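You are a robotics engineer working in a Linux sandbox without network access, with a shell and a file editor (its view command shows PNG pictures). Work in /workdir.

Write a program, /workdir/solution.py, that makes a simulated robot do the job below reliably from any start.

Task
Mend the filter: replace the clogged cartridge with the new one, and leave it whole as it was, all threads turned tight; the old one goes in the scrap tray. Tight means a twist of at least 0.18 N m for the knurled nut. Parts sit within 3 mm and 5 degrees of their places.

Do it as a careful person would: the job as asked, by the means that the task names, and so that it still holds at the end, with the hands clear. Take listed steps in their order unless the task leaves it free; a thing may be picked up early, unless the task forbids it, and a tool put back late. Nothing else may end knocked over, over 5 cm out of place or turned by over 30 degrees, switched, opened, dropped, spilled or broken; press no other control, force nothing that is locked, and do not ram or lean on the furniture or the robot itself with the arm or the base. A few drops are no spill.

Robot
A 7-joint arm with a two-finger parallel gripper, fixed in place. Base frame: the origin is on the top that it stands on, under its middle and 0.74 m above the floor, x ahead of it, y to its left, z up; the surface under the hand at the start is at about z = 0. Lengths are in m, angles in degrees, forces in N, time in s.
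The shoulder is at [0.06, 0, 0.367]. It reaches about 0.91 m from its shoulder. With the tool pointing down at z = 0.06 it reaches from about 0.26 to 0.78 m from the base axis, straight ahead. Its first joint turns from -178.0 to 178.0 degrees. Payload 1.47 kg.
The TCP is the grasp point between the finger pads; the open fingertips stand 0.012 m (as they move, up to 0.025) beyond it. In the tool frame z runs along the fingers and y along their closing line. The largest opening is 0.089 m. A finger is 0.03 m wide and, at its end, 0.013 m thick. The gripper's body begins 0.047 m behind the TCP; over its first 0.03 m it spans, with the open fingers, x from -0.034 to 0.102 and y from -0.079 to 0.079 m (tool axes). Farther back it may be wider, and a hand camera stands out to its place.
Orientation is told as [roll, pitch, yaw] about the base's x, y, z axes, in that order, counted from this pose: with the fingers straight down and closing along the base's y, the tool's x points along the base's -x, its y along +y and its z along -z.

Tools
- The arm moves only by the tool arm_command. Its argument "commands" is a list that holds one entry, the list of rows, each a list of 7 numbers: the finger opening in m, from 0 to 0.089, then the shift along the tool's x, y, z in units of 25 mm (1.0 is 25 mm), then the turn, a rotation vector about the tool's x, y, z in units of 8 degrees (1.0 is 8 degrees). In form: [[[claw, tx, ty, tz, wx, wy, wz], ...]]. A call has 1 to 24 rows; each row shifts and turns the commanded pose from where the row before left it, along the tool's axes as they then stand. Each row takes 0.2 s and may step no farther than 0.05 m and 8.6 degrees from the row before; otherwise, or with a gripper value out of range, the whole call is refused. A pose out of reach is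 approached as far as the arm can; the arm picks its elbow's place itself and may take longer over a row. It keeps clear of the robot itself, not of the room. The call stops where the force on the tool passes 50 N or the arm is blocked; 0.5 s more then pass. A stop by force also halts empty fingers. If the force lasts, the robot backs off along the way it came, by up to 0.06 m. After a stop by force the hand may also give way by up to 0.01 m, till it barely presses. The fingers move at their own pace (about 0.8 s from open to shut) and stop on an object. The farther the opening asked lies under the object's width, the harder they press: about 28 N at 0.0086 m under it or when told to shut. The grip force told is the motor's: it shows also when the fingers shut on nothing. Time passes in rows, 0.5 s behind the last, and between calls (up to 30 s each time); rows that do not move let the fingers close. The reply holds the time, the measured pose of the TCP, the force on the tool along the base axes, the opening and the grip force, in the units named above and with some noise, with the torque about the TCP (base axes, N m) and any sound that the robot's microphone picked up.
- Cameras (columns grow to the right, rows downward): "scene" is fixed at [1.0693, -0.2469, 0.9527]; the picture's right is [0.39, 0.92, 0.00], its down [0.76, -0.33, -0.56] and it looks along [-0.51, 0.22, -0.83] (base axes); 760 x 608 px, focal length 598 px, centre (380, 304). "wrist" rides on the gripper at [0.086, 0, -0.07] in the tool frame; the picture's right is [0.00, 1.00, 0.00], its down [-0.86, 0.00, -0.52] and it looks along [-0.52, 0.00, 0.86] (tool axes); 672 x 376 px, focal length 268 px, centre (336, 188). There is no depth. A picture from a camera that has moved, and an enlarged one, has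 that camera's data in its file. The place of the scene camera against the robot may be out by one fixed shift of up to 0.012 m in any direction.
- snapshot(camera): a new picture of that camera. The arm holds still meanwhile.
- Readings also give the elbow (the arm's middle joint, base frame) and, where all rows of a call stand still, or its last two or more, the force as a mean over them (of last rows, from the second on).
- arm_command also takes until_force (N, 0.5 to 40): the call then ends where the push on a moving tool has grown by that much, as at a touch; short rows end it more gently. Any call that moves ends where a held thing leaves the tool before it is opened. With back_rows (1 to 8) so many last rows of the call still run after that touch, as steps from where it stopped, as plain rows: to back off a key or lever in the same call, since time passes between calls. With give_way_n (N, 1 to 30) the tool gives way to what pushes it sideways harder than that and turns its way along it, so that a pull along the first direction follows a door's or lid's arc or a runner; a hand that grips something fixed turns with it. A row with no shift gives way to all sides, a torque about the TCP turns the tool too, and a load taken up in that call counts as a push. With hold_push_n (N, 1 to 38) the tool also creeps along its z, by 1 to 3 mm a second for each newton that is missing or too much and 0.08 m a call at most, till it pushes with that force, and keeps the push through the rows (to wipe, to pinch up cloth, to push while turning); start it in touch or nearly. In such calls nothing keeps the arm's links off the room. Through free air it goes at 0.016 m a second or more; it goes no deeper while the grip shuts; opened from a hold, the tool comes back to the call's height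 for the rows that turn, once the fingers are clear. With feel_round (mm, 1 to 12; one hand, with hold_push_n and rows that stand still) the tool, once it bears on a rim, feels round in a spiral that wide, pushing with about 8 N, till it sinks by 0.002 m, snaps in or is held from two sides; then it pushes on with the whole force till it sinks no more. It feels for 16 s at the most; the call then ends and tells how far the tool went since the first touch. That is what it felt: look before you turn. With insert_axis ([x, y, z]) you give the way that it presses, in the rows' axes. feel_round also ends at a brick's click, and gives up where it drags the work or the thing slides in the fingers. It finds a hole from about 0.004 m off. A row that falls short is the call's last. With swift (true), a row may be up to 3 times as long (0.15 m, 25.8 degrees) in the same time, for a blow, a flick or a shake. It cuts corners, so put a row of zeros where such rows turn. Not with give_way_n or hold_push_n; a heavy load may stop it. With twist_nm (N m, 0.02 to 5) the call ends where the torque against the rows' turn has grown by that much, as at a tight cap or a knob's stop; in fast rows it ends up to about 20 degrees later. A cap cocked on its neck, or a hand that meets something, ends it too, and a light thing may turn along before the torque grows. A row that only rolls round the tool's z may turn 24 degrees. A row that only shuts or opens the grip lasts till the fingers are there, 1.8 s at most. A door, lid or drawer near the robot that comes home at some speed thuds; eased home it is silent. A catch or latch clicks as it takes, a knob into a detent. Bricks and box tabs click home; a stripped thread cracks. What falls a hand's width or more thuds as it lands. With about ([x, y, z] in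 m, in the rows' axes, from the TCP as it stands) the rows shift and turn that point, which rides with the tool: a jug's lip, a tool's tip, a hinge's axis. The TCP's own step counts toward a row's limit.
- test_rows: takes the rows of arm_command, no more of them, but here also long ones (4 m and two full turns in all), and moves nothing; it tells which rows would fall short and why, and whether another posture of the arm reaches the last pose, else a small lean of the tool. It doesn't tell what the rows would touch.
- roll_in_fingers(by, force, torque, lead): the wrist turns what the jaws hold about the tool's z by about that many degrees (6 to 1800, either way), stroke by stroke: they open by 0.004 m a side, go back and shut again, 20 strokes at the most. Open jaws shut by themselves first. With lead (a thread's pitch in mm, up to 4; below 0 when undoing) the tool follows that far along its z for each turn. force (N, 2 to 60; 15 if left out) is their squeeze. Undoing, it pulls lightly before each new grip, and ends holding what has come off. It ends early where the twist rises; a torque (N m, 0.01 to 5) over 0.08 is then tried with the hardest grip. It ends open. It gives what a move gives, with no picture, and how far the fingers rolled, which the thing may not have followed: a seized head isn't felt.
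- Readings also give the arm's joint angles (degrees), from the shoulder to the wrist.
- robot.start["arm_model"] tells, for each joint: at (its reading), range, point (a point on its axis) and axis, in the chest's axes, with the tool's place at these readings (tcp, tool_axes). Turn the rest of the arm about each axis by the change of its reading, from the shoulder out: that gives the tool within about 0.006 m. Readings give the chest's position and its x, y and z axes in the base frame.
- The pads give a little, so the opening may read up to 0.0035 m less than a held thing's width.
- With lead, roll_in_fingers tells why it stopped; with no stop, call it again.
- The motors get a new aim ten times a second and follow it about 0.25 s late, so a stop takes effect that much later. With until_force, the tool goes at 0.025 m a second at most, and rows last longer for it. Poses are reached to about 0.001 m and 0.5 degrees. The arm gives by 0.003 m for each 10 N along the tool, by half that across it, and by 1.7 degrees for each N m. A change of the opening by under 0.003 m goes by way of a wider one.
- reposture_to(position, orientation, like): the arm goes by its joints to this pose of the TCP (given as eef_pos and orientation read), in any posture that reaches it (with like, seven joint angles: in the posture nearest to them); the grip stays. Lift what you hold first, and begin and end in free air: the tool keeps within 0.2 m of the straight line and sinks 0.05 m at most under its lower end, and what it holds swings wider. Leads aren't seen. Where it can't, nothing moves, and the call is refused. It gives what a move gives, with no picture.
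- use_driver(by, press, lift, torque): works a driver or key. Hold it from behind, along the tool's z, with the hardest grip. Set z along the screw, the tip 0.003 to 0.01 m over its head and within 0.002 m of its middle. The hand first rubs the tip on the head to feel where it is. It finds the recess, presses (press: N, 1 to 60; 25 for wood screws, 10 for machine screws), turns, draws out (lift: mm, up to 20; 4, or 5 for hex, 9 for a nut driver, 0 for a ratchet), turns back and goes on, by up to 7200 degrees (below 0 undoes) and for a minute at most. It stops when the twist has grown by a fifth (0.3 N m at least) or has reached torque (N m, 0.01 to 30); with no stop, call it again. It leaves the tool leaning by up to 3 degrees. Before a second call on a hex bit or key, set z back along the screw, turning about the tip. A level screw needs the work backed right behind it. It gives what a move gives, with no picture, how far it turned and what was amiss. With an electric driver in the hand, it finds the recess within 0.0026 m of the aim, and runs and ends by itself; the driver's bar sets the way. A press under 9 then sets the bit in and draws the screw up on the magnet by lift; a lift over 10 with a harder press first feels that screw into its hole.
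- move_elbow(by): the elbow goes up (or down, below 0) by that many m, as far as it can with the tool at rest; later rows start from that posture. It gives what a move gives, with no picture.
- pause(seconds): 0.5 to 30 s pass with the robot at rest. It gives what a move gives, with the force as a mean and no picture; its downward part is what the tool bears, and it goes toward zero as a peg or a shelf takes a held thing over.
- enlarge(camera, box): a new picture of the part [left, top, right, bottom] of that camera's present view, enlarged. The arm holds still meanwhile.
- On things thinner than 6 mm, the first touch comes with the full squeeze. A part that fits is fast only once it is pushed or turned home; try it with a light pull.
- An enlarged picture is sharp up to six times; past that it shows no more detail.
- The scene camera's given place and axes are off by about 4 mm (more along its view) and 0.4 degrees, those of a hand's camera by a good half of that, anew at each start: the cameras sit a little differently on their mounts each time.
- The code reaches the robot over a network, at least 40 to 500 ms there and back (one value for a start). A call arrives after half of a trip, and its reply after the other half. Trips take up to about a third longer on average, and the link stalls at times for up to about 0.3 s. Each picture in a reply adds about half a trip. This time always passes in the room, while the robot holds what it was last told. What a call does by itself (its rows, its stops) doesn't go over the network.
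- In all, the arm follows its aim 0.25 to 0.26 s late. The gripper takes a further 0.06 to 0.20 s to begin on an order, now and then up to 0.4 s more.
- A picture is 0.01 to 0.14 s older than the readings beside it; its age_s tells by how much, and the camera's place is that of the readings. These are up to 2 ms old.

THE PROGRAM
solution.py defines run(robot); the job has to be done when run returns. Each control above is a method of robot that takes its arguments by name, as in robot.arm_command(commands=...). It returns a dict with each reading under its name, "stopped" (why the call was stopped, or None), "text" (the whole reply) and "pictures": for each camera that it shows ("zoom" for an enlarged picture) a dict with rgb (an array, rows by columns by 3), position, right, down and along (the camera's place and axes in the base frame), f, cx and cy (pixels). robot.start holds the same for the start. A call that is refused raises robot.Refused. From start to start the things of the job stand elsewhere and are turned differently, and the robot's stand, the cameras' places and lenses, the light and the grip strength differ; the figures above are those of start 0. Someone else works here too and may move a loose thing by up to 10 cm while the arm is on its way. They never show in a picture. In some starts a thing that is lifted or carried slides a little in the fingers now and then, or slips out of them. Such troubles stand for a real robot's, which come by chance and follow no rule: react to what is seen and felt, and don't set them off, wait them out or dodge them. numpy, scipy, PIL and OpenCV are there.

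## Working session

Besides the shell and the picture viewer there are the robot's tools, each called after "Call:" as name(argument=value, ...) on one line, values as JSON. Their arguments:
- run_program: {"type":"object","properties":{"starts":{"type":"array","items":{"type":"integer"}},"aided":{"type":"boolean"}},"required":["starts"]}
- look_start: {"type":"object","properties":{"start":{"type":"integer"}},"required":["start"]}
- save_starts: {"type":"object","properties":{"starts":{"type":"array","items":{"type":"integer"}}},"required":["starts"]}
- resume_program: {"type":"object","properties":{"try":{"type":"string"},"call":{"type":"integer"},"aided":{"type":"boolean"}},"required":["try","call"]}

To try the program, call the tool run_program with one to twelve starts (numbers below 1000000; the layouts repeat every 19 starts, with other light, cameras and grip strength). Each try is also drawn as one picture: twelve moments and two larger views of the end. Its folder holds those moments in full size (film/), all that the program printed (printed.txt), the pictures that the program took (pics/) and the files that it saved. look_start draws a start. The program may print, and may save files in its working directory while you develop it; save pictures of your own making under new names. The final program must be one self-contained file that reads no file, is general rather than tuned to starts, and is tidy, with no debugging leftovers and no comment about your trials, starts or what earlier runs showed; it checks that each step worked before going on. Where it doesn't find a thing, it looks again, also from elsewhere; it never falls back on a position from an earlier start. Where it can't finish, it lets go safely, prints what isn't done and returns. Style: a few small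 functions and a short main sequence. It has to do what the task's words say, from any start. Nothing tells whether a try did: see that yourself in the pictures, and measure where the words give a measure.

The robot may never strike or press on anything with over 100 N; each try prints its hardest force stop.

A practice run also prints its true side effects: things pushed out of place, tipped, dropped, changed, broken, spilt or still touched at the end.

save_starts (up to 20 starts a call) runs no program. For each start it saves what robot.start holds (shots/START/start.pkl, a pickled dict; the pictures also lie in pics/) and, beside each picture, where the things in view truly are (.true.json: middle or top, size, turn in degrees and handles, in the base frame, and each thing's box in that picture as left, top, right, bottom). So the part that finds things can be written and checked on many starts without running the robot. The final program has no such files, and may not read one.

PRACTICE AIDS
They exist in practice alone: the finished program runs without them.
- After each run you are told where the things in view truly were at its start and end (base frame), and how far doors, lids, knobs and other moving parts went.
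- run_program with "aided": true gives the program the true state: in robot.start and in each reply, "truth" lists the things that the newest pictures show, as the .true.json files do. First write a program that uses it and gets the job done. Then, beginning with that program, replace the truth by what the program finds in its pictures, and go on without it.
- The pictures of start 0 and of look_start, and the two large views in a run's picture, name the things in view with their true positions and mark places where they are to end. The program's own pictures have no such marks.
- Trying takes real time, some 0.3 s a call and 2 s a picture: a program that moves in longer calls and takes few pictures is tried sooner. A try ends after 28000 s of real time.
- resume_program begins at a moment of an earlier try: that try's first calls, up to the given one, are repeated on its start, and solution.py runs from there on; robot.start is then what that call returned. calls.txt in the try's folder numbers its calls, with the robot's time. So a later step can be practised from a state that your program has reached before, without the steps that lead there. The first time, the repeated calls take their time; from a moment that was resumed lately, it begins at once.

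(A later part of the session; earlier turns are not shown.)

```bash
cd /workdir; ls dev; wc -l dev/src.py dev/src_v5.py; diff dev/src_v5.py dev/src.py
```

```text
build.py
d13.py
dbg.py
draw.py
e1.py
e10.py
e11.py
e2.py
e3.py
e4.py
e5.py
e6.py
e7.py
e8.py
e9.py
ed.py
kin.py
lib0.py
mkresume.py
mont.py
off.py
pio.py
src.py
src_v1.py
src_v2a.py
src_v2b.py
src_v3.py
src_v4.py
src_v5.py
sumlog.sh
t1.py
t10.py
t11.py
t12.py
t13.py
t14.py
t15.py
t16.py
t17.py
t18.py
t19.py
t2.py
t20.py
t3.py
t4.py
t5.py
t6.py
t7.py
t8.py
t9.py
tq.py
v0.py
vis.py
zooms.py
  1174 dev/src.py
  1151 dev/src_v5.py
  2325 total
57a58,61
> class OutOfReach(Failure):
>     """The arm fell short of its goal."""
> 
> 
420,421c424,425
<     return (wrist, angle_about(forearm, level, hinge), angle_about(hinge, forearm, along),
<             angle_about(along, -hinge, tool.R[..., 1]))
---
>     twist, roll = angle_about(forearm, level, hinge), angle_about(along, -hinge, tool.R[..., 1])
>     return wrist, twist, angle_about(hinge, forearm, along), wrap(roll + twist / 2) - twist / 2
446c450
<         self.claw, self.held, self.hold = WIDE_OPEN, None, None
---
>         self.claw, self.held, self.hold, self.dropped = WIDE_OPEN, None, None, None
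461,462c465,466
<             part, self.held = self.held, None
<             raise Failure(f'the {part.name} slipped out of the fingers')
---
>             self.dropped, self.held = self.held, None
>             raise Failure(f'the {self.dropped.name} slipped out of the fingers')
490c494
<         raise Failure('the arm does not get to its goal')
---
>         raise OutOfReach('the arm does not get to its goal')
512a517
>         """Go straight up; where a joint is at its limit, turn the tool upright on the way."""
514,515c519,523
<         if goal.p[2] > self.pose.p[2] + 0.003:
<             self.glide(goal, 0.015)
---
>         try:
>             if goal.p[2] > self.pose.p[2] + 0.003:
>                 self.glide(goal, 0.015)
>         except OutOfReach:
>             self.glide(Pose(goal.p, facing(goal.p, 0).R @ DOWN), 0.015, until_force=10)
684c692,693
<         room = np.minimum(tall, 0.04) + 0.5 * np.minimum(low, 0.02) + 4 * (np.minimum(tall, 0.008) + np.minimum(low, 0))
---
>         room = (np.interp(tall, [-0.2, -0.005, 0.008, 0.04], [-1.2, -0.15, 0.04, 0.072])
>                 + np.interp(low, [-0.2, 0, 0.02], [-0.9, 0, 0.01]))
824c833
<     hover = raised(grasp_of(part, pose, lean), 0.06)
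---
>     hover, arm.dropped = raised(grasp_of(part, pose, lean), 0.06), None
852c861
<     levels = (needed - 0.01 * abs(rows - rows[:, None])).max(1)
---
>     levels = (needed - 0.02 * abs(rows - rows[:, None])).max(1)
869c878
<     if abs(tilts[0]) > 45:
---
>     if abs(tilts[0]) > 45 and part is not NUT:
879c888
<     merit = bench.merits(part, (0.8 * part.size - part.radius) * (abs(tilt) > 45)) - 0.15 * distance(GRID, arm.pose.p)
---
>     merit = bench.merits(part, (0.8 * part.size - part.radius) * (abs(tilt) > 45)) - 0.25 * distance(GRID, arm.pose.p)
897a907,920
> def lands(arm, bench, pose, surface):
>     """Carry the held part to the pose, see that the place is still free, and lower it; tells whether it got down."""
>     part, tool = arm.held, compose(pose, inverse(arm.hold))
>     dbg.log('place', part.name, pose.p, 'tilt', tilt_of(pose), 'turn', turn_of(pose))  #dbg
>     carry(arm, bench, tool)
>     if (is_free(arm.look_past(), surface, middle_of(part, pose), part.radius + 0.012)
>             and not arm.move(raised(tool, 0.025), 0.005, until_force=4) and arm.touch_down(tool) < 0.014):
>         dbg.log('set down', part.name, arm.pose.p[2] - tool.p[2])  #dbg
>         return True
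>     dbg.event('LANDING', part.name, arm.pose.p[2] - tool.p[2])  #dbg
>     bench.mishaps.append(tool)
>     return False
> 
> 
899c922
<     """Carry the held part to the place that choose finds, see that it is still free, and leave it there."""
---
>     """Leave the held part at the place that choose finds, looking round anew when two places have failed."""
902,909c925,927
<         pose = choose(arm, bench)
<         if pose:
<             tool = compose(pose, inverse(arm.hold))
<             dbg.log('place', part.name, pose.p, 'tilt', tilt_of(pose), 'turn', turn_of(pose))  #dbg
<             carry(arm, bench, tool)
<             if (is_free(arm.look_past(), surface, middle_of(part, pose), part.radius + 0.017)
<                     and not arm.move(raised(tool, 0.025), 0.005, until_force=4) and arm.touch_down(tool) < 0.014):
<                 dbg.log('set down', part.name, arm.pose.p[2] - tool.p[2])  #dbg
---
>         for _ in range(2):
>             pose = choose(arm, bench)
>             if pose and lands(arm, bench, pose, surface):
912d929
<             dbg.event('LANDING', part.name, arm.pose.p[2] - tool.p[2])  #dbg
1004a1022,1029
> def nip_up(arm, stud):
>     """Turn the nut a little farther; tells whether it sits on the hood and bears the twist."""
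>     seated = over_nut(arm, stud, 70) < 1.5 * PITCH
>     _, stiff = arm.roll(45, torque=TIGHT)
>     dbg.nut('alt%d' % (distance(stud, SHOULDER) * 1000), arm, stud)  #dbg
>     return seated and stiff
> 
> 
1087a1113
>     """Stand the old cartridge in the tray; one that fell into it is taken up again and set down."""
1089c1115
<         tray = find_tray(look_round(job.arm, pose.p)) if is_on_bench(OLD, pose) else None
---
>         tray = find_tray(look_round(job.arm, pose.p)) if is_on_bench(OLD, pose) and job.arm.dropped is not OLD else None
1111,1112c1137,1138
<     """Turn the nuts by turns, so that the hood stays level, till each has borne the twist three times."""
<     stops = [0, 0]
---
>     """Turn the nuts by turns, so that the hood stays level, till both have borne the twist in three rounds."""
>     rounds = 0
1114,1118c1140,1141
<         for k, stud in enumerate(studs_of(job.housing)):
<             seated = over_nut(job.arm, stud, 70) < 1.5 * PITCH
<             stops[k] += job.arm.roll(45, torque=TIGHT)[1] and seated
<             dbg.nut('alt%d' % k, job.arm, stud)  #dbg
<         if min(stops) >= 3:
---
>         rounds += all([nip_up(job.arm, stud) for stud in studs_of(job.housing)])
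>         if rounds == 3:
```

```bash
cd /workdir; cat dev/e11.py; cat dev/sumlog.sh; cat dev/build.py
```

```text
def run(robot):
    robot=dbg.wrap(robot); job=SimpleNamespace(arm=Arm(robot)); arm=job.arm
    find_the_filter(job); bench=job.bench
    studs=studs_of(job.housing); k=int(job.housing.p[0]*1000)%2; twin=facing(studs[1-k],NUT_SEAT)
    rng=np.random.default_rng(int(job.housing.p[1]*1e5)%1000); flips=0
    try:
        pose=put_aside(job,NUT,facing(studs[k],NUT_SEAT),twin)
        for n in range(6):
            bench.survey(arm,pose.p); pick(arm,bench,NUT,pose); W=NUT.width
            arm.glide(raised(arm.pose,.03),.01)
            a=rng.random()*6.28; d=np.array([np.cos(a),np.sin(a),0])*.006; r=[*(d@arm.pose.R/.025).tolist(),0,float(rng.choice([-1,1])),0]
            arm.read(robot.arm_command(commands=[[[0 if i<1 else W+.001,*r] for i in range(3)]+[[W+.001]+[0]*6]*3])); arm.held=None; arm.open(W+.02)
            robot.pause(seconds=2)
            T=robot.snapshot(camera='scene').get('truth',[])+robot.snapshot(camera='wrist').get('truth',[])
            st=set((tuple(t['centre']),t['tilt']) for t in T if 'nut' in t['name'] and t['centre'][2]<.1); t0=dbg.last['time']
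            dbg.log('DROPPED',st)
            pose=bring(job,NUT,pose,park,lambda p: tilt_of(p)<5 and p.p[2]<.02 and distance(p.p,job.housing.p)>.11,twin)
            sys.stdout.write('%s %.0f s; '%([s[1] for s in st],dbg.last['time']-t0))
            flips+=dbg.last['time']-t0>100
            if flips>=2: break
    except (Failure,Lost,robot.Refused) as e:
        dbg.trace(); dbg.log('FAILED',e); sys.stdout.write('FAILED %s\n'%e)
    clear_the_hand(job)
import sys
print=lambda *a,**k: sys.modules['builtins'].print(*a,**k) if 'file' in k else None
#!/bin/bash
# compact story of a run's log from a given step on
grep -vE "  fit|height|undo|pleats|collar|tray\?|elbow|landing|trace|in hand|SOUND|stop:|test drop|set down|  way|hold |calib|alt[01]| down " $1/log.txt | awk "/${2:-scrap}/{p=1} p" | sed -E "s/tcp \[[^]]*\] //; s/ score None//; s/cartridge //g; s/ yaw.*//; s/ width.*//" | cut -c1-${3:-130}
import sys,re
src=open('/workdir/dev/src.py').read()
if sys.argv[1]=='dbg': out=src.replace('import dbg  #dbg\n',open('/workdir/dev/dbg.py').read())
else: out=''.join(l for l in src.splitlines(True) if not l.rstrip().endswith('#dbg'))
if len(sys.argv)>2: out+='\n\n'+open(sys.argv[2]).read()
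open('/workdir/solution.py','w').write(out); compile(out,'s','exec'); print(len(out.splitlines()),'lines')
```

```bash
cd /workdir; sed -n 1,400p dev/src.py
```

```text
"""Swap the cartridge of the bench filter: nuts off, hood off, old one out, new one in, hood on, nuts tight.

Lengths are in m, angles in degrees. A part's pose is the middle of its top face and its axes: z leads
out of the top, and the fingers close along y.
"""
from collections import namedtuple
from contextlib import suppress
from functools import partial
from itertools import chain, product
from operator import itemgetter
from types import SimpleNamespace

import cv2
import numpy as np
from scipy.optimize import least_squares
from scipy.spatial import ConvexHull
from scipy.spatial.transform import Rotation

Pose = namedtuple('Pose', 'p R')
Solid = namedtuple('Solid', 'points tangents normals')
Part = namedtuple('Part', 'name colour contrast solids rests height radius size width grip leans')

UP = np.array([0.0, 0.0, 1.0])
DOWN = np.diag([-1.0, 1.0, -1.0])
SHOULDER = np.array([0.06, 0.0])
SHOULDER_HEIGHT = 0.367
UPPER_ARM, FOREARM = 0.298, 0.351
WRIST_REACH = (0.139, 0.624)
WIDE_OPEN = 0.089
HAND = np.array([(x, y, -0.047) for x in (-0.034, 0, 0.034) for y in (-0.079, -0.04, 0, 0.04, 0.079)]
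                + [(x, y, -0.047) for x in (0.07, 0.102) for y in (-0.025, 0, 0.025)]
                + [(0.058 * np.cos(a), 0.058 * np.sin(a), z) for a in np.radians(range(0, 360, 30))
                   for z in (-0.08, -0.13, -0.18, -0.24)])
TURNS = np.arange(-110, 111, 10)
CELL = 0.003
GRID = np.stack(np.meshgrid(*[np.arange(-0.96, 0.96, CELL)] * 2), -1)
STAND = np.all(abs(GRID - (0, 0.04)) < (0.16, 0.2), -1)

TRAY_SIZE = (0.125, 0.16)
FILTER_RADIUS = 0.095
STUD_OFFSET = 0.064
STUD_TIP = 0.145
SPIGOT_TIP = 0.042
CARTRIDGE_SEAT = 0.1
HOOD_SEAT = 0.125
NUT_SEAT = 0.141
THREAD_LENGTH = 0.006
PITCH = 0.001
TIGHT = 0.3
TRIES = 14
import dbg  #dbg


class Failure(Exception):
    """A step did not work; it may be worth another try."""


class OutOfReach(Failure):
    """The arm fell short of its goal."""


class Lost(Exception):
    """A thing is not to be seen from anywhere."""


# ---------------------------------------------------------------- geometry

def about(axis, angle):
    return turned(np.multiply.outer(angle, np.eye(3)['xyz'.index(axis)]))


def turned(vector):
    return Rotation.from_rotvec(vector.reshape(-1, 3), degrees=True).as_matrix().reshape(*vector.shape, 3)


def turn_vector(R):
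    return Rotation.from_matrix(R).as_rotvec(degrees=True)


def wrap(angle, period=360):
    return (angle + period / 2) % period - period / 2


def heading(v):
    return np.degrees(np.arctan2(v[..., 1], v[..., 0]))


def distance(a, b):
    return np.linalg.norm(a[..., :2] - b[..., :2], axis=-1)


def unit(v):
    return v / np.linalg.norm(v, axis=-1, keepdims=True)


def angle_about(axis, a, b):
    return np.degrees(np.arctan2((np.cross(a, b) * axis).sum(-1), (a * b).sum(-1)))


def at_height(xy, z):
    return np.concatenate([xy[..., :2], np.full_like(xy[..., :1], z)], -1)


def raised(pose, by):
    return Pose(pose.p + by * UP, pose.R)


def compose(a, b):
    return Pose(a.p + a.R @ b.p, a.R @ b.R)


def inverse(pose):
    return Pose(-pose.p @ pose.R, pose.R.T)


def facing(xy, z, turn=0):
    """An upright pose; at turn 0 the wrist is in the middle of its range, with the camera outward."""
    return Pose(at_height(xy, z), about('z', heading(xy[..., :2] - SHOULDER) + 180 + turn))


def turn_of(pose):
    return wrap(heading(pose.R[..., 1]) - heading(pose.p[..., :2] - SHOULDER) + 90)


def tilt_of(pose):
    return np.degrees(np.arccos(np.clip(pose.R[2, 2], -1, 1)))


# ---------------------------------------------------------------- the parts

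def ring(radius, count):
    return radius * about('z', np.linspace(0, 360, count, endpoint=False))[..., 0]


def prism(corners, top, bottom, covered=None):
    """The edges of an upright prism; an edge on the covered level shows only from the side of its normal."""
    rim = np.concatenate([np.linspace(a, b, 1 + int(distance(a, b) / 0.0024), endpoint=False)
                          for a, b in zip(corners, np.roll(corners, -1, 0))])
    points = np.r_[at_height(rim, top), at_height(rim, bottom)]
    tangents = np.tile(at_height(np.roll(rim, -1, 0) - np.roll(rim, 1, 0), 0), (2, 1))
    return Solid(points, tangents, np.cross(tangents, UP) * (points[:, 2:] == covered))


def disc(radius, top, bottom, covered=None):
    return prism(ring(radius, int(radius / 0.0003)), top, bottom, covered)


def tipped(step, *ways):
    """The attitudes of a part that is tipped over in any direction; each way is a tilt and a roll about its axis."""
    return [about('z', yaw) @ about('y', tilt) @ about('z', roll) for yaw in range(0, 360, step) for tilt, roll in ways]


def hood_solids(bar):
    corners = np.array([(1, 1), (-1, 1), (-1, -1), (1, -1)]) * bar
    return [disc(0.0384, 0, -0.0087), prism(corners, 0, -0.008), disc(0.013, 0.0235, 0)]


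NUT = Part('nut', 'brass', 0.045, [disc(0.0137, -0.0004, -0.0102), disc(0.0078, -0.0102, -0.0157)],
           [(z, [np.eye(3)]) for z in (0.014, 0.022, 0.144, 0.155)] + [(0.014, tipped(30, (90, 0)))],
           height=0.016, radius=0.014, size=0.035, width=0.028, grip=-0.004, leans=range(-180, 180, 5))
NEW = Part('new cartridge', 'dark', 0.5, [disc(0.0249, 0, -0.008, -0.008), disc(0.0249, -0.062, -0.07, -0.062)],
           [(z, [np.eye(3)]) for z in (0.072, 0.104)] + [(0.026, tipped(12, (90, 0))), (0.054, tipped(20, (62, 0), (90, 0)))],
           height=0.07, radius=0.025, size=0.07, width=0.05, grip=-0.011, leans=range(-90, 95, 5))
OLD = NEW._replace(name='clogged cartridge')
HOOD = Part('hood', 'dark', 0.5, hood_solids((0.0139, 0.078)),
            [(z, about('z', range(0, 180, 8))) for z in (0.095, 0.125, 0.153)]
            + [(0.074, tipped(10, (66, 90))), (0.038, tipped(10, (90, -20), (90, 0), (90, 20))),
               (0.026, tipped(10, (137, -15), (137, 15), (160, 90), (180, 0)))],
            height=0.095, radius=0.038, size=0.1, width=0.026, grip=0.013, leans=range(-90, 95, 5))
HOOD_ACROSS_BAR = HOOD._replace(solids=hood_solids((0.078, 0.0139)))
HOOD_BY_GLASS = HOOD._replace(width=0.076, grip=-0.055, leans=[*range(-180, -70, 5), *range(75, 180, 5)])


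def studs_of(housing):
    """Where the tops of the two nuts belong."""
    return [at_height(housing.p + side * STUD_OFFSET * housing.R[:, 1], NUT_SEAT) for side in (1, -1)]


def cartridge_seat(housing):
    """Where the cartridge belongs, turned so that the fingers pass between the studs."""
    return facing(housing.p, CARTRIDGE_SEAT, wrap(turn_of(housing) + 90, 180))


def middle_of(part, pose):
    return pose.p - part.height / 2 * pose.R[:, 2]


def depth_of(part, R):
    """How far the part reaches below the middle of its top face in this attitude."""
    return part.height * np.maximum(0, R[..., 2, 2]) + part.radius * np.hypot(R[..., 0, 2], R[..., 1, 2])


def is_on_bench(part, pose):
    return pose.p[2] - depth_of(part, pose.R) < 0.026


def squared(part, pose, within):
    """The pose made exactly upright, lying or upside down if it is so within this angle, and not under the bench."""
    excess, axis = wrap(tilt_of(pose), 90), about('z', heading(pose.R[:, 2]))[:, 1]
    R = turned(-excess * axis) @ pose.R if abs(excess) < within else pose.R
    top = middle_of(part, pose) + part.height / 2 * R[:, 2]
    return Pose(at_height(top, max(top[2], depth_of(part, R))), R)


def grasp_of(part, pose, lean=0):
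    """The tool's pose that holds the part, leaning about the closing line, with the fingertips off the ground."""
    R = pose.R @ about('y', lean) @ DOWN
    pad = pose.p + (part.grip + 0.007 * abs(np.sin(np.radians(lean))))[..., None] * pose.R[..., 2]
    lowest = pose.p[..., 2] - depth_of(part, pose.R) + 0.002 + 0.008 * abs(R[..., 2, 2]) + 0.015 * abs(R[..., 2, 0])
    lift = np.maximum(lowest - pad[..., 2], 0)[..., None]
    return Pose(pad + lift * (UP - 0.7 * R[..., 2, 2:] * at_height(R[..., 2], 0)) - 0.016 * R[..., 2], R)


# ---------------------------------------------------------------- pictures

class View:
    """One picture: its camera and its colour channels, which are NaN where the hand is in the way."""

    def __init__(self, picture, white=None, mount=np.zeros(6)):
        rgb = picture['rgb'].astype('f4')
        self.rgb = picture['rgb']  #dbg
        if white is None:
            middle = rgb[:len(rgb) * 2 // 3, rgb.shape[1] // 3:-rgb.shape[1] // 3]
            white = np.median(middle[middle.sum(2) >= np.percentile(middle.sum(2), 65)], 0)
        r, g, b = (rgb / white / 3).transpose(2, 0, 1).copy()
        total = r + g + b + 0.05
        self.white = white
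        self.colour = dict(dark=-np.log(3 * np.max([r, g, b], 0) + 0.05), brass=np.clip((g - b) / total, 0, 0.1),
                           red=(r - 2 * g + b) / total, blue=(b - r) / total)
        self.f = picture['f']
        self.centre = np.array([picture['cx'], picture['cy']]) - 0.5
        axes = np.array([picture['right'], picture['down'], picture['along']]).T
        self.told = Pose(np.array(picture['position']), turned(turn_vector(axes)))
        self.remount(mount)

    def remount(self, mount):
        self.p, self.R = compose(self.told, Pose(mount[:3], turned(mount[3:])))
        return self

    def project(self, points):
        d = (points - self.p) @ self.R
        return self.centre + self.f * d[..., :2] / np.maximum(d[..., 2:], 1e-4)

    def scale(self, point):
        return self.f / np.linalg.norm(point - self.p)

    def hide(self, points):
        for image in self.colour.values():
            cv2.fillConvexPoly(image, cv2.convexHull(np.clip(self.project(points), -3e4, 3e4).astype('i4')), np.nan)

    def plan(self, image, z):
        """The image as seen from above on the level z."""
        return sample(image.astype('f4'), self.project(at_height(GRID, z)))

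    def surfaces(self):
        """Which pixels show plain bench top, and which show something low: floor, tray, hose or nut."""
        dark, brass, red, blue = (blurred(image, 1) for image in self.colour.values())
        tinted = (brass > 0.025) | (red > 0.06) | (blue > 0.12)
        return ~tinted & (dark < 0.9) & (np.hypot(*np.gradient(dark)) < 0.035), tinted


def sample(image, uv):
    return cv2.remap(image, uv.astype('f4'), None, cv2.INTER_LINEAR, borderValue=np.nan)


def blurred(image, pixels):
    return cv2.GaussianBlur(image, (0, 0), max(0.7, pixels))


def outline(view, part, pose):
    """The points that bound the part in the view, in its own axes, and the outward direction in the picture."""
    def pixels(points):
        return view.project(pose.p + points @ pose.R.T)

    points, tangents, normals = (np.concatenate(field) for field in zip(*part.solids))
    along = pixels(points + 0.01 * tangents) - pixels(points)
    across = along[:, ::-1] * [-1, 1] / np.linalg.norm(along, axis=1)[:, None]
    hulls = [ConvexHull(pixels(solid.points)).equations for solid in part.solids]
    probes = pixels(points) + np.multiply.outer([-1, 1], across) * 0.0001 * view.scale(pose.p)
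    behind, ahead = np.any([(probes @ hull[:, :2].T + hull[:, 2]).max(2) < 0 for hull in hulls], 0)
    keep = (behind != ahead) & ((((view.p - pose.p) @ pose.R - points) * normals).sum(1) >= 0)
    return points[keep], np.where(behind[:, None], across, -across)[keep]


def standing_out(view, part, spots, R):
    """By how much most of the part's outline stands out, if it is at each of the spots in the attitude R."""
    middle = spots.mean(0)
    points, outward = outline(view, part, Pose(middle, R))
    some = np.linspace(0, len(points) - 1, 32).astype(int)
    uv, step = view.project(spots[:, None] + points[some] @ R.T), outward[some] * 0.004 * view.scale(middle)
    image = view.colour[part.colour]
    return np.sort(np.nan_to_num(sample(image, uv - step) - sample(image, uv + step)), 1)[:, 5:19].mean(1)


def search(views, part, spots, ways):
    """The poses in which the part seems to rest on these spots in one of these ways, the likeliest first."""
    def best_two(scores):
        return np.sort(np.nan_to_num(scores), 0)[-2:].mean(0)

    found, probes = [], ring(0.7 * part.radius, 5)
    tiles = np.floor(spots / 0.15) @ [1, 100] * (np.ptp(spots, axis=0).max() > 0.15)
    for tile, (z, attitudes) in product(np.unique(tiles), ways):
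        tops = at_height(spots[tiles == tile], z)
        shades = [sample(view.colour[part.colour], view.project(tops[:, None] + probes)) for view in views]
        tops = tops[best_two(np.fmax.reduce(shades, 2)) > part.contrast]
        for R in attitudes if len(tops) else []:
            scores = best_two([standing_out(view, part, tops, R) for view in views])
            found += [(scores[i], Pose(tops[i], R)) for i in np.flatnonzero(scores > 0.4 * part.contrast)]
    found.sort(key=lambda hit: -hit[0])
    dbg.hits(found)  #dbg
    return [pose for _, pose in found]


def distinct(poses, same, count):
    kept = []
    for pose in poses:
        if len(kept) < count and not any(same(pose, other) for other in kept):
            kept.append(pose)
    return kept


def edges(view, part, pose, reach):
    """The outline's points that have an edge within reach, its pixel and direction, and how many were in view."""
    points, across = outline(view, part, pose)
    uv, reach = view.project(pose.p + points @ pose.R.T), max(2, reach * view.scale(pose.p))
    steps = np.linspace(-reach, reach, 41)
    shades = sample(blurred(view.colour[part.colour], reach / 12), uv[:, None] + across[:, None] * steps[:, None])
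    fall = np.nan_to_num(-np.gradient(shades, axis=1))
    k = fall[:, 1:-1].argmax(1) + 1
    a, b, c = (fall[np.arange(len(k)), k + d] for d in (-1, 0, 1))
    shift = steps[k] + (steps[1] - steps[0]) * 0.5 * (a - c) / np.minimum(a - 2 * b + c, -1e-9)
    sharp = (b > a) & (b > c) & (b > max(0.2 * np.percentile(b, 75), 0.015 * part.contrast))
    shown = max(np.isfinite(shades[:, 20]).sum(), 0.6 * len(points))
    return points[sharp], (uv + across * shift[:, None])[sharp], across[sharp], shown


def fit(views, part, guess, spread):
    """Move the part's outline onto the pictures' edges; gives the share of the outline that fits, and the pose.

    spread is how far the pose may stray from the guess: three shifts and three turns in the part's axes.
    """
    def placed(x):
        return compose(guess, Pose(x[:3], turned(x[3:])))

    def miss(x):
        p, R = placed(x)
        return np.concatenate([((view.project(p + points @ R.T) - goal) * across).sum(1) / view.scale(p)
                               for view, (points, goal, across, _) in zip(views, found)])

    x, spread = np.zeros(6), np.maximum(spread, 1e-6)
    for reach in (0.007, 0.005, 0.003, 0.002, 0.0012):
        found = [edges(view, part, placed(x), reach) for view in views]
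        x = least_squares(lambda x: np.r_[np.arcsinh(miss(x) * 3 / reach), x / spread], x,
                          x_scale=spread, ftol=1e-4).x
    return np.sum(abs(miss(x)) < 0.0006) / sum(shown for *_, shown in found), placed(x)


def best_fit(views, part, guesses, spread):
    share, pose = max((fit(views, part, guess, spread) for guess in guesses), key=itemgetter(0))
    dbg.fit(views, part, guesses[0], pose, share)  #dbg
    return share, pose


def is_clogged(view, pose):
    """Whether the cartridge's pleats are brown."""
    points = pose.p + disc(0.023, -0.025, -0.045).points @ pose.R.T
    nearest = points[np.argsort(np.linalg.norm(points - view.p, axis=1))[:40]]
    dbg.log('  pleats', np.nanmedian(sample(view.colour['blue'], view.project(nearest)[None])))  #dbg
    return np.nanmedian(sample(view.colour['blue'], view.project(nearest)[None])) < -0.15


def shows_collar(view, pose):
    """Whether the nut's upper face bears the collar, which belongs underneath."""
    rings = np.stack([ring(radius, 36) for radius in np.linspace(0.0065, 0.012, 12)], 1)
    shades = sample(view.colour['dark'], view.project(pose.p + rings @ pose.R.T))
    dbg.log('  collar', np.nanpercentile(np.ptp(shades, axis=1), 60))  #dbg
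    return np.nanpercentile(np.ptp(shades, axis=1), 60) > 0.35


def recognise(views, part, guess):
    """The part's pose in close views of the place where it is thought to be, or None."""
    spread = [0.008, 0.008, 0.008, 10, 10, 10]
    share, pose = best_fit(views, part, [guess], spread)
    if share < 0.85:
        ways = [way for way in part.rests if abs(way[0] - guess.p[2]) < 0.045]
        starts = distinct(search(views, part, GRID[distance(GRID, guess.p) < 0.02], ways),
                          lambda a, b: np.array_equal(a.R, b.R) and a.p[2] == b.p[2], 7)
        upright = Pose(at_height(middle_of(part, guess), part.height), np.eye(3))
        share, pose = best_fit(views, part, [guess, upright, *starts], spread)
    if share < 0.55 or ('cartridge' in part.name and any(is_clogged(view, pose) for view in views) != (part is OLD)):
        return None
    if part is NUT and tilt_of(pose) < 50 and sum(shows_collar(view, pose) for view in views) >= 2:
        flipped = compose(pose, Pose(-0.0105 * UP, DOWN))
        pose = best_fit(views, part, [flipped], [0.003, 0.003, 0.003, 3, 3, 0])[1]
    return squared(part, pose, 10)


# ---------------------------------------------------------------- the arm

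def polar(tool):
```

```bash
cd /workdir; sed -n 400,800p dev/src.py
```

```text
def polar(tool):
    """The tool's pose as azimuth, radius, height, tilt and turn of the wrist."""
    azimuth = heading(tool.p[:2] - SHOULDER)
    R = about('z', -azimuth - 180) @ tool.R @ DOWN
    tilt = np.degrees(np.cross(UP, R[:, 2]) / np.sinc(np.arccos(min(1, R[2, 2])) / np.pi))
    return np.array([azimuth, distance(tool.p, SHOULDER), tool.p[2], *tilt, heading((turned(-tilt) @ R)[:, 0])])


def from_polar(c):
    round_base = about('z', c[0])
    return Pose(at_height(SHOULDER, c[2]) + round_base[:, 0] * c[1],
                round_base @ about('z', 180) @ turned(c[3:6]) @ about('z', c[6]) @ DOWN)


def wrist_for(tool):
    """For the tool's pose, with the elbow up: the wrist's place from the shoulder, and its three joint angles."""
    along, reach = tool.R[..., 2], tool.p - at_height(SHOULDER, SHOULDER_HEIGHT)
    hinge = unit(np.cross(UP, reach))
    for _ in range(5):
        wrist = reach - 0.247 * along - 0.076 * np.cross(along, hinge)
        span, level = np.linalg.norm(wrist, axis=-1, keepdims=True), unit(np.cross(UP, wrist))
        dip = 0.222 + np.arccos(np.clip((span ** 2 + FOREARM ** 2 - UPPER_ARM ** 2) / (2 * span * FOREARM), -1, 1))
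        forearm = np.cos(dip) * unit(wrist) + np.sin(dip) * np.cross(level, unit(wrist))
        hinge = unit(np.where(along[..., 2:] < -0.98, level, np.cross(forearm, along)))
    twist, roll = angle_about(forearm, level, hinge), angle_about(along, -hinge, tool.R[..., 1])
    return wrist, twist, angle_about(hinge, forearm, along), wrap(roll + twist / 2) - twist / 2


def strain_of(tools):
    """What speaks against each of the tool's poses: the limits of reach and of the wrist, and a stretched wrist."""
    wrist, twist, bend, roll = wrist_for(tools)
    out = np.hypot(wrist[..., 0], wrist[..., 1])
    return (10 * np.maximum(WRIST_REACH[0] - out, 0) + 10 * np.maximum(np.hypot(out, wrist[..., 2]) - WRIST_REACH[1], 0)
            + np.interp(np.maximum(abs(twist), abs(roll)), [0, 90, 130, 160, 180], [0, 0.008, 0.04, 0.12, 1])
            + np.maximum(20 - bend, 0) * np.where(tools.R[..., 2, 2] < -0.98, 0.0003, 0.01))


def lifted(tool, level):
    """The tool's pose moved up to the level, or as near to it as the arm reaches."""
    x, y, z = wrist_for(tool)[0]
    highest = np.sqrt(max((UPPER_ARM + FOREARM - 0.005) ** 2 - x ** 2 - y ** 2, 0))
    return raised(tool, max(0, min(level - tool.p[2], highest - z)))


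class Arm:
    """The robot's moves, grip and hand camera; held is the part in the fingers, hold its pose in the tool's axes."""

    def __init__(self, robot):
        self.robot = robot
        self.read(robot.start)
        self.claw, self.held, self.hold, self.dropped = WIDE_OPEN, None, None, None
        self.white, self.mount = None, np.zeros(6)
        self.camera = View(robot.start['pictures']['wrist'])
        self.eye = compose(inverse(self.pose), self.camera.told)

    def read(self, reply):
        roll, pitch, yaw = reply['orientation']
        self.pose = Pose(np.array(reply['eef_pos']), about('z', yaw) @ about('y', pitch) @ about('x', roll) @ DOWN)
        self.orientation, self.gap, self.joints = reply['orientation'], reply['finger_gap'], reply['joint angles']
        return reply['stopped'] or ''

    def send(self, steps, **options):
        """Run rows; tells why they were stopped, if they were."""
        stopped = self.read(self.robot.arm_command(commands=[[[self.claw, *step] for step in steps]], **options))
        if self.held and (self.gap < self.held.width / 2 or 'left the tool' in stopped):
            self.dropped, self.held = self.held, None
            raise Failure(f'the {self.dropped.name} slipped out of the fingers')
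        return stopped

    def way_to(self, goal, stride):
        """Poses that lead round the base to the goal and keep the wrist within its range."""
        a, b = polar(self.pose), polar(goal)
        a[6] = wrap(a[6] + self.joints[6]) - self.joints[6]
        if abs(wrap(b[6] - a[6])) < 20:
            b[6] = a[6] + wrap(b[6] - a[6])
        d = b - a
        length = np.linalg.norm([np.radians(d[0]) * max(a[1], b[1]), d[1], d[2]])
        angle = abs(d[0]) + abs(d[6]) + np.linalg.norm(d[3:6])
        return [from_polar(c) for c in np.linspace(a, b, 2 + int(max(length / stride, angle / 8.4)))]

    def follow(self, way, **options):
        """Go along the poses, the first of which is the present one; tells whether something stopped the tool."""
        steps = [compose(inverse(before), after) for before, after in zip(way, way[1:])]
        rows = [[*(p / 0.025).tolist(), *(turn_vector(R) / 8).tolist()] for p, R in steps] + [[0] * 6] * 2
        return any(self.send(rows[i:i + 24], **options) for i in range(0, len(rows), 24))

    def move(self, goal, stride, **options):
        """Go to the goal; tells whether something stopped the tool on the way."""
        for _ in range(3):
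            if self.follow(self.way_to(goal, stride), **options):
                return True
            if np.linalg.norm(self.pose.p - goal.p) < 0.005:
                return False
            dbg.log('short', goal.p, self.pose.p, np.round(self.joints))  #dbg
        raise OutOfReach('the arm does not get to its goal')

    def glide(self, goal, stride, **options):
        if self.move(goal, stride, **options):
            dbg.log('MET', goal.p, self.pose.p, options, np.round(self.joints))  #dbg
            raise Failure('the hand met something on its way')

    def settle(self, goal):
        for _ in range(4):
            p, R = compose(inverse(self.pose), goal)
            if np.linalg.norm(p) < 0.0005 and np.linalg.norm(turn_vector(R)) < 0.4:
                break
            self.lower(compose(self.pose, Pose(0.8 * p, turned(0.8 * turn_vector(R)))), 8)

    def load(self):
        """Points round the held part, in the tool's axes."""
        solids = [*self.held.solids, disc(self.held.radius + 0.005, 0.005, -self.held.height - 0.008)]
        return self.hold.p + 1.1 * np.concatenate([solid.points for solid in solids]) @ self.hold.R.T

    def safe_height(self):
        return 0.17 + (self.held.height + np.linalg.norm(self.hold.p) if self.held else 0.03)

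    def rise(self, level=0):
        """Go straight up; where a joint is at its limit, turn the tool upright on the way."""
        goal = lifted(self.pose, max(level, self.safe_height()))
        try:
            if goal.p[2] > self.pose.p[2] + 0.003:
                self.glide(goal, 0.015)
        except OutOfReach:
            self.glide(Pose(goal.p, facing(goal.p, 0).R @ DOWN), 0.015, until_force=10)

    def straighten(self):
        """Turns of the tool swing the elbow out to the side, where it may meet the room: bring it back up."""
        wrist, twist, bend, roll = wrist_for(self.pose)
        like = [heading(wrist), self.joints[1], 0, self.joints[3], twist, bend, roll]
        if abs(roll) < 150 and abs(np.subtract(like, self.joints)).max() > 25:
            was = np.array(self.joints)  #dbg
            self.rise(self.safe_height() + 0.05)
            with suppress(self.robot.Refused):
                self.read(self.robot.reposture_to(position=self.pose.p.tolist(), orientation=self.orientation,
                                                  like=np.array(like).tolist()))
            dbg.log('  elbow', was.round(), np.round(like), np.round(self.joints))  #dbg

    def travel(self, goal):
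        """Go over everything on the bench to above the goal."""
        goal = raised(goal, max(0, self.safe_height() - goal.p[2]))
        level, stride = max(goal.p[2], self.pose.p[2]), 0.015 if self.held else 0.035
        self.rise(level)
        self.glide(lifted(goal, level), stride)
        self.straighten()
        if self.pose.p[2] > goal.p[2] + 0.003:
            self.glide(goal, stride)

    def circle(self, centre, z, turns):
        """Stop at each of these turns of the wrist, as nearly above the centre as the arm reaches."""
        out = centre[:2] - SHOULDER
        centre = SHOULDER + out * np.clip(np.linalg.norm(out), 0.3, 0.65) / np.linalg.norm(out)
        for turn in sorted(turns, reverse=self.joints[6] < 0):
            p, R = facing(centre, z, turn)
            self.travel(Pose(p, R @ DOWN))
            yield turn

    def lower(self, goal, force=6):
        self.glide(goal, 0.005, until_force=force)

    def touch_down(self, goal, force=4):
        """Sink slowly till something bears the tool; tells how far above the goal that is."""
        self.move(raised(goal, -0.005), 0.0015, until_force=force)
        return self.pose.p[2] - goal.p[2]

    def open(self, width):
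        self.claw, self.held = min(width, WIDE_OPEN), None
        self.send([[0] * 6])

    def withdraw(self):
        """Take the hand up and open it wide."""
        self.open(max(self.claw, self.gap + 0.01))
        self.rise()
        self.open(WIDE_OPEN)
        self.straighten()

    def grip(self, part):
        self.claw = 0.0
        self.send([[0] * 6])
        if abs(self.gap - part.width) > 0.004:
            dbg.log('BADGRIP', part.name, self.gap)  #dbg
            raise Failure(f'the fingers did not get the {part.name}')
        self.held = part

    def roll(self, by, **options):
        """Roll the nut between the fingers along its thread; tells how far, and whether its twist ended that."""
        reply = self.robot.roll_in_fingers(by=float(np.clip(by, -1800, 1800)), force=60,
                                           lead=float(np.sign(by) * PITCH * 1000), **options)
        stopped = self.read(reply)
        self.held = NUT if abs(self.gap - NUT.width) < 0.004 else None
        self.claw = 0.0 if self.held else NUT.width + 0.013
        return reply['fingers rolled'], 'torque' in stopped

    def look(self, point=None, size=None):
        """A picture of the hand camera, enlarged round the point if one is given, with the fingers masked."""
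        if point is None:
            picture = self.robot.snapshot(camera='wrist')['pictures']['wrist']
        else:
            self.camera.p, self.camera.R = compose(self.pose, self.eye)
            half, frame = size * self.camera.scale(point), self.camera.colour['dark'].shape[::-1]
            middle = np.clip(self.camera.project(point), 0, frame)
            box = np.clip([middle - half, middle + half], 0, frame)
            picture = self.robot.enlarge(camera='wrist', box=box.ravel().tolist())['pictures']['zoom']
        view = View(picture, self.white, self.mount)
        inner, tip = self.gap / 2, np.interp(self.gap, [0.04, WIDE_OPEN], [0.027, 0.015])
        for side in (-1, 1):
            finger = [(x, side * y, z) for x in (-0.018, 0.018)
                      for y, z in ((inner, tip), (inner + 0.017, tip), (inner, -0.02), (0.083, -0.045))]
            view.hide(self.pose.p + finger @ self.pose.R.T)
        return view

    def look_past(self):
        """A whole picture of the hand camera, with the held part masked too."""
        view = self.look()
        if self.held:
            view.hide(self.pose.p + self.load() @ self.pose.R.T)
        return view


# ---------------------------------------------------------------- the bench

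def cell_of(xy):
    i = np.clip(np.rint((xy[..., :2] - GRID[0, 0]) / CELL).astype(int), 0, len(GRID) - 1)
    return i[..., 1], i[..., 0]


def clear_of(mask):
    """How far each cell lies outside the mask; negative inside it."""
    outside, inside = (cv2.distanceTransform(cells.astype('u1'), cv2.DIST_L2, 5) for cells in (~mask, mask))
    return (outside - inside) * CELL


def patches_of(mask, shrink, grow):
    return clear_of(clear_of(mask) < -shrink) <= grow


def lookouts(centre):
    """The centre, then places round it from which to look again."""
    radial = facing(centre, 0).R[:2, :2]
    return [centre[:2] + radial @ shift for shift in ((0, 0), (0.18, 0), (-0.18, 0), (0, 0.1), (0, -0.1))]


def look_round(arm, centre):
    return [arm.look_past() for _ in arm.circle(centre, max(0.36, arm.safe_height() + 0.11), (-85, 0, 85))]


class Bench:
    """Maps round the filter: the bench's top, what of it is bare now, what is low and what may be tall."""

    def __init__(self, housing):
        self.housing, self.mishaps = housing, []
        self.off_axis = distance(GRID, housing.p)
        self.top, self.reserved = np.zeros_like(STAND), False

    def survey(self, arm, centre):
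        self.views = look_round(arm, centre)
        self.bare, self.low = np.zeros_like(STAND), np.zeros_like(STAND)
        for view in self.views:
            plain, tinted = (view.plan(mask, 0) > 0.9 for mask in view.surfaces())
            inner = (clear_of(plain) < -0.012) & (distance(GRID, view.p) < 0.55)
            patches = cv2.connectedComponents(inner.astype('u1'), connectivity=4)[1]
            self.top |= clear_of(inner & np.isin(patches, patches[abs(self.off_axis - 0.12) < 0.02])) <= 0.012
            self.bare |= self.top & (clear_of(inner) <= 0.012) & ~STAND
            self.low |= patches_of(tinted, 0.004, 0.016)
        core = (np.min([distance(GRID, stud) for stud in studs_of(self.housing)], 0) < 0.015) | (self.off_axis < 0.04)
        self.tall = np.where(self.off_axis < FILTER_RADIUS, core, ~(self.bare | self.low)) | STAND

    def vacate(self, part, pose):
        """Take the part that is to be picked up out of the maps."""
        itself = (distance(GRID, middle_of(part, pose)) < 0.9 * part.size) & (self.off_axis > FILTER_RADIUS) & ~STAND
        self.tall &= ~itself
        self.bare |= itself & (~self.low | (part is NUT))

    def heights(self):
        """How high something may stand in or near each cell."""
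        return np.select([clear_of(self.tall) < 0.02, clear_of(~self.bare) < 0.015], [0.15, 0.07], 0)

    def merits(self, part, spare=0):
        """How well each cell suits for the part: bare, near the filter, and far from tall things and the edge."""
        bare = clear_of(~self.bare | (self.off_axis < FILTER_RADIUS)) - part.radius - 0.015
        floor, out = patches_of(self.low, 0.09, 0.09), distance(GRID, SHOULDER)
        merit = (4 * np.minimum(bare, spare) + 0.3 * np.minimum(bare, spare + 0.025) - 0.1 * self.off_axis
                 + 0.3 * np.minimum(clear_of(self.tall), 0.12) + 0.8 * np.minimum(clear_of(floor), 0.14)
                 + np.interp(out, [0.28, 0.36, 0.58, 0.67], [0, 0.024, 0.024, -0.02]) - 0.2 * self.reserved)
        return np.where((bare > 0) & (out > 0.28) & (out < 0.67) & (self.off_axis < 0.4), merit, -np.inf)

    def ease_of(self, part, tools):
        """How well each of the tool's poses suits: room for the hand, no strain, and no mishap there before."""
        tips = [(x, side * (part.width / 2 + 0.022), 0.02) for x in (-0.015, 0.015) for side in (-1, 1)]
        points = tools.p[..., None, :] + np.r_[HAND, tips] @ tools.R.swapaxes(-1, -2)
        cells = cell_of(points)
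        tall, low = (np.where(points[..., 2] < level, clear_of(mask)[cells], 1).min(-1)
                     for mask, level in ((self.tall, 0.2), (~self.bare, 0.045)))
        room = (np.interp(tall, [-0.2, -0.005, 0.008, 0.04], [-1.2, -0.15, 0.04, 0.072])
                + np.interp(low, [-0.2, 0, 0.02], [-0.9, 0, 0.01]))
        repeats = sum((distance(tools.p, p) < 0.04) * 0.06 * ((tools.R * R).sum((-1, -2)) > 2.8)
                      + (distance(tools.p, p) < 0.1) * 0.12 * (np.minimum(tools.R[..., 2, 2], R[2, 2]) > -0.98)
                      for p, R in self.mishaps)
        dbg.ease(points, tall, low, tools)  #dbg
        return room - strain_of(tools) - repeats


def best_of(scores):
    return np.unravel_index(scores.argmax(), scores.shape)


def find_tray(views):
    """The middle of the red tray, or None."""
    red = (np.fmax.reduce([view.plan(view.colour['red'], 0.02) for view in views]) > 0.15).astype('u1')
    for border in cv2.findContours(cv2.morphologyEx(red, cv2.MORPH_OPEN, np.ones((3, 3))),
                                   cv2.RETR_EXTERNAL, cv2.CHAIN_APPROX_NONE)[0]:
        middle, size, _ = cv2.minAreaRect(border)
        dbg.log('  tray?', GRID[0, 0] + CELL * np.array(middle), np.sort(size) * CELL)  #dbg
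        if abs(np.sort(size) * CELL - TRAY_SIZE).max() < 0.03:
            return GRID[0, 0] + CELL * np.array(middle)


# ---------------------------------------------------------------- finding things

def nut_pair(views):
    """The pose of the hood between two nuts that stand as far apart as the studs, or None."""
    hits = search(views, NUT, GRID[distance(GRID, SHOULDER) < 0.78], [(NUT_SEAT - 0.002, [np.eye(3)])])
    nuts = [pose.p for pose in distinct(hits, lambda a, b: distance(a.p, b.p) < 0.022, 6)]
    for i, a in enumerate(nuts):
        for b in nuts[:i]:
            if abs(distance(a, b) - 2 * STUD_OFFSET) < 0.012:
                return Pose(at_height((a + b) / 2, HOOD_SEAT), about('z', heading(a - b) + 90))


def calibrate(arm, rough):
    """Measure the nuts from several sides: gives the hood's pose, or None, and corrects the hand camera's mount."""
    def housing(x):
        return compose(rough, Pose(at_height(x, 0), about('z', x[2])))

    def miss(x):
        studs = studs_of(housing(x))
        return np.concatenate([(view.remount(x[3:]).project(studs[k]) - uv) / view.scale(studs[k])
                               for view, k, uv in sights])

    sights = []
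    for _ in chain(arm.circle(rough.p, 0.36, (-90, 0, 90)), arm.circle(rough.p, 0.2, (-100, -45, 45, 100))):
        for k, stud in enumerate(studs_of(rough)):
            view = arm.look(stud, 0.024)
            share, nut = best_fit([view], NUT, [Pose(stud, np.eye(3))], [0.006, 0.006, 0.006, 0, 0, 0])
            if share > 0.55:
                sights.append((view, k, view.project(nut.p)))
    if len(sights) < 10:
        return None
    spread = np.array([0.01, 0.01, 5, 0.003, 0.003, 0.005, 0.25, 0.25, 0.25])
    x = least_squares(lambda x: np.r_[np.arcsinh(miss(x) / 0.0003), x / spread], np.zeros(9), x_scale=spread).x
    dbg.log('calib', housing(x).p, heading(housing(x).R[:, 1]), 'mount', x[3:6] * 1000, x[6:], 'rms', miss(x).std() * 1000, len(sights))  #dbg
    if np.median(abs(miss(x))) > 0.0005:
        return None
    arm.mount = x[3:]
    return facing(housing(x).p, HOOD_SEAT, wrap(turn_of(housing(x)), 180))


def guesses(arm, bench, part):
    """Poses in which the part seems to rest on the bench or the filter, as seen from one lookout after another."""
    every = np.s_[::1, ::1] if part is NUT else np.s_[::2, ::2]
    for centre in lookouts(bench.housing.p):
        bench.survey(arm, centre)
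        where = (clear_of(bench.top) < 0.09) & (bench.off_axis < 0.5) & (distance(GRID, SHOULDER) < 0.85)
        hits = [pose for pose in search(bench.views, part, GRID[every][where[every]], part.rests)
                if is_on_bench(part, pose) or distance(pose.p, bench.housing.p) < FILTER_RADIUS]
        yield from distinct(hits, lambda a, b: distance(middle_of(part, a), middle_of(part, b)) < 0.6 * part.size, 4)


def find(arm, bench, part, last, twin):
    """Where the part is now, looking first where it was last; twin is the pose of its like, if there is one."""
    arm.withdraw()
    for guess in chain([last] if last else [], guesses(arm, bench, part)):
        dbg.guess(part, guess)  #dbg
        if not twin or np.linalg.norm(guess.p - twin.p) > 0.025:
            middle = middle_of(part, guess)
            pose = recognise([arm.look(middle, part.size) for _ in arm.circle(middle, 0.29, (-70, 0, 70))], part, guess)
            if pose:
                dbg.log('found', part.name, middle_of(part, pose), 'tilt', tilt_of(pose), 'yaw', heading(pose.R[:, 1]) - 90)  #dbg
                dbg.truth('   truth', part.name, arm)  #dbg
                half_turned = last and pose.R[:, 1] @ last.R[:, 1] < 0
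                return Pose(pose.p, pose.R @ about('z', 180)) if half_turned else pose
    raise Lost(f'the {part.name} is not to be seen')


# ---------------------------------------------------------------- picking up and putting down

def grips_of(part, pose):
    """The ways to grip the part: a fallen hood may also be taken across its bar or by its glass."""
    if part is not HOOD or tilt_of(pose) < 30:
        return [(part, pose)]
    if abs(pose.R[2, 1]) > 0.6:
        return [(HOOD_ACROSS_BAR, Pose(pose.p, pose.R @ about('z', 90)))]
    return [(HOOD_BY_GLASS, pose)] + [(HOOD, pose)] * int(tilt_of(pose) < 115)


def lean_of(hold):
    """How far the fingers lean from the axis of the held part."""
    return np.degrees(np.arctan2(hold.R[0, 2], -hold.R[2, 2]))


def release_tilt(lean):
    """The tilt at which a part held at this lean is let go on the bench: nearly upright, or else by quarter turns."""
```

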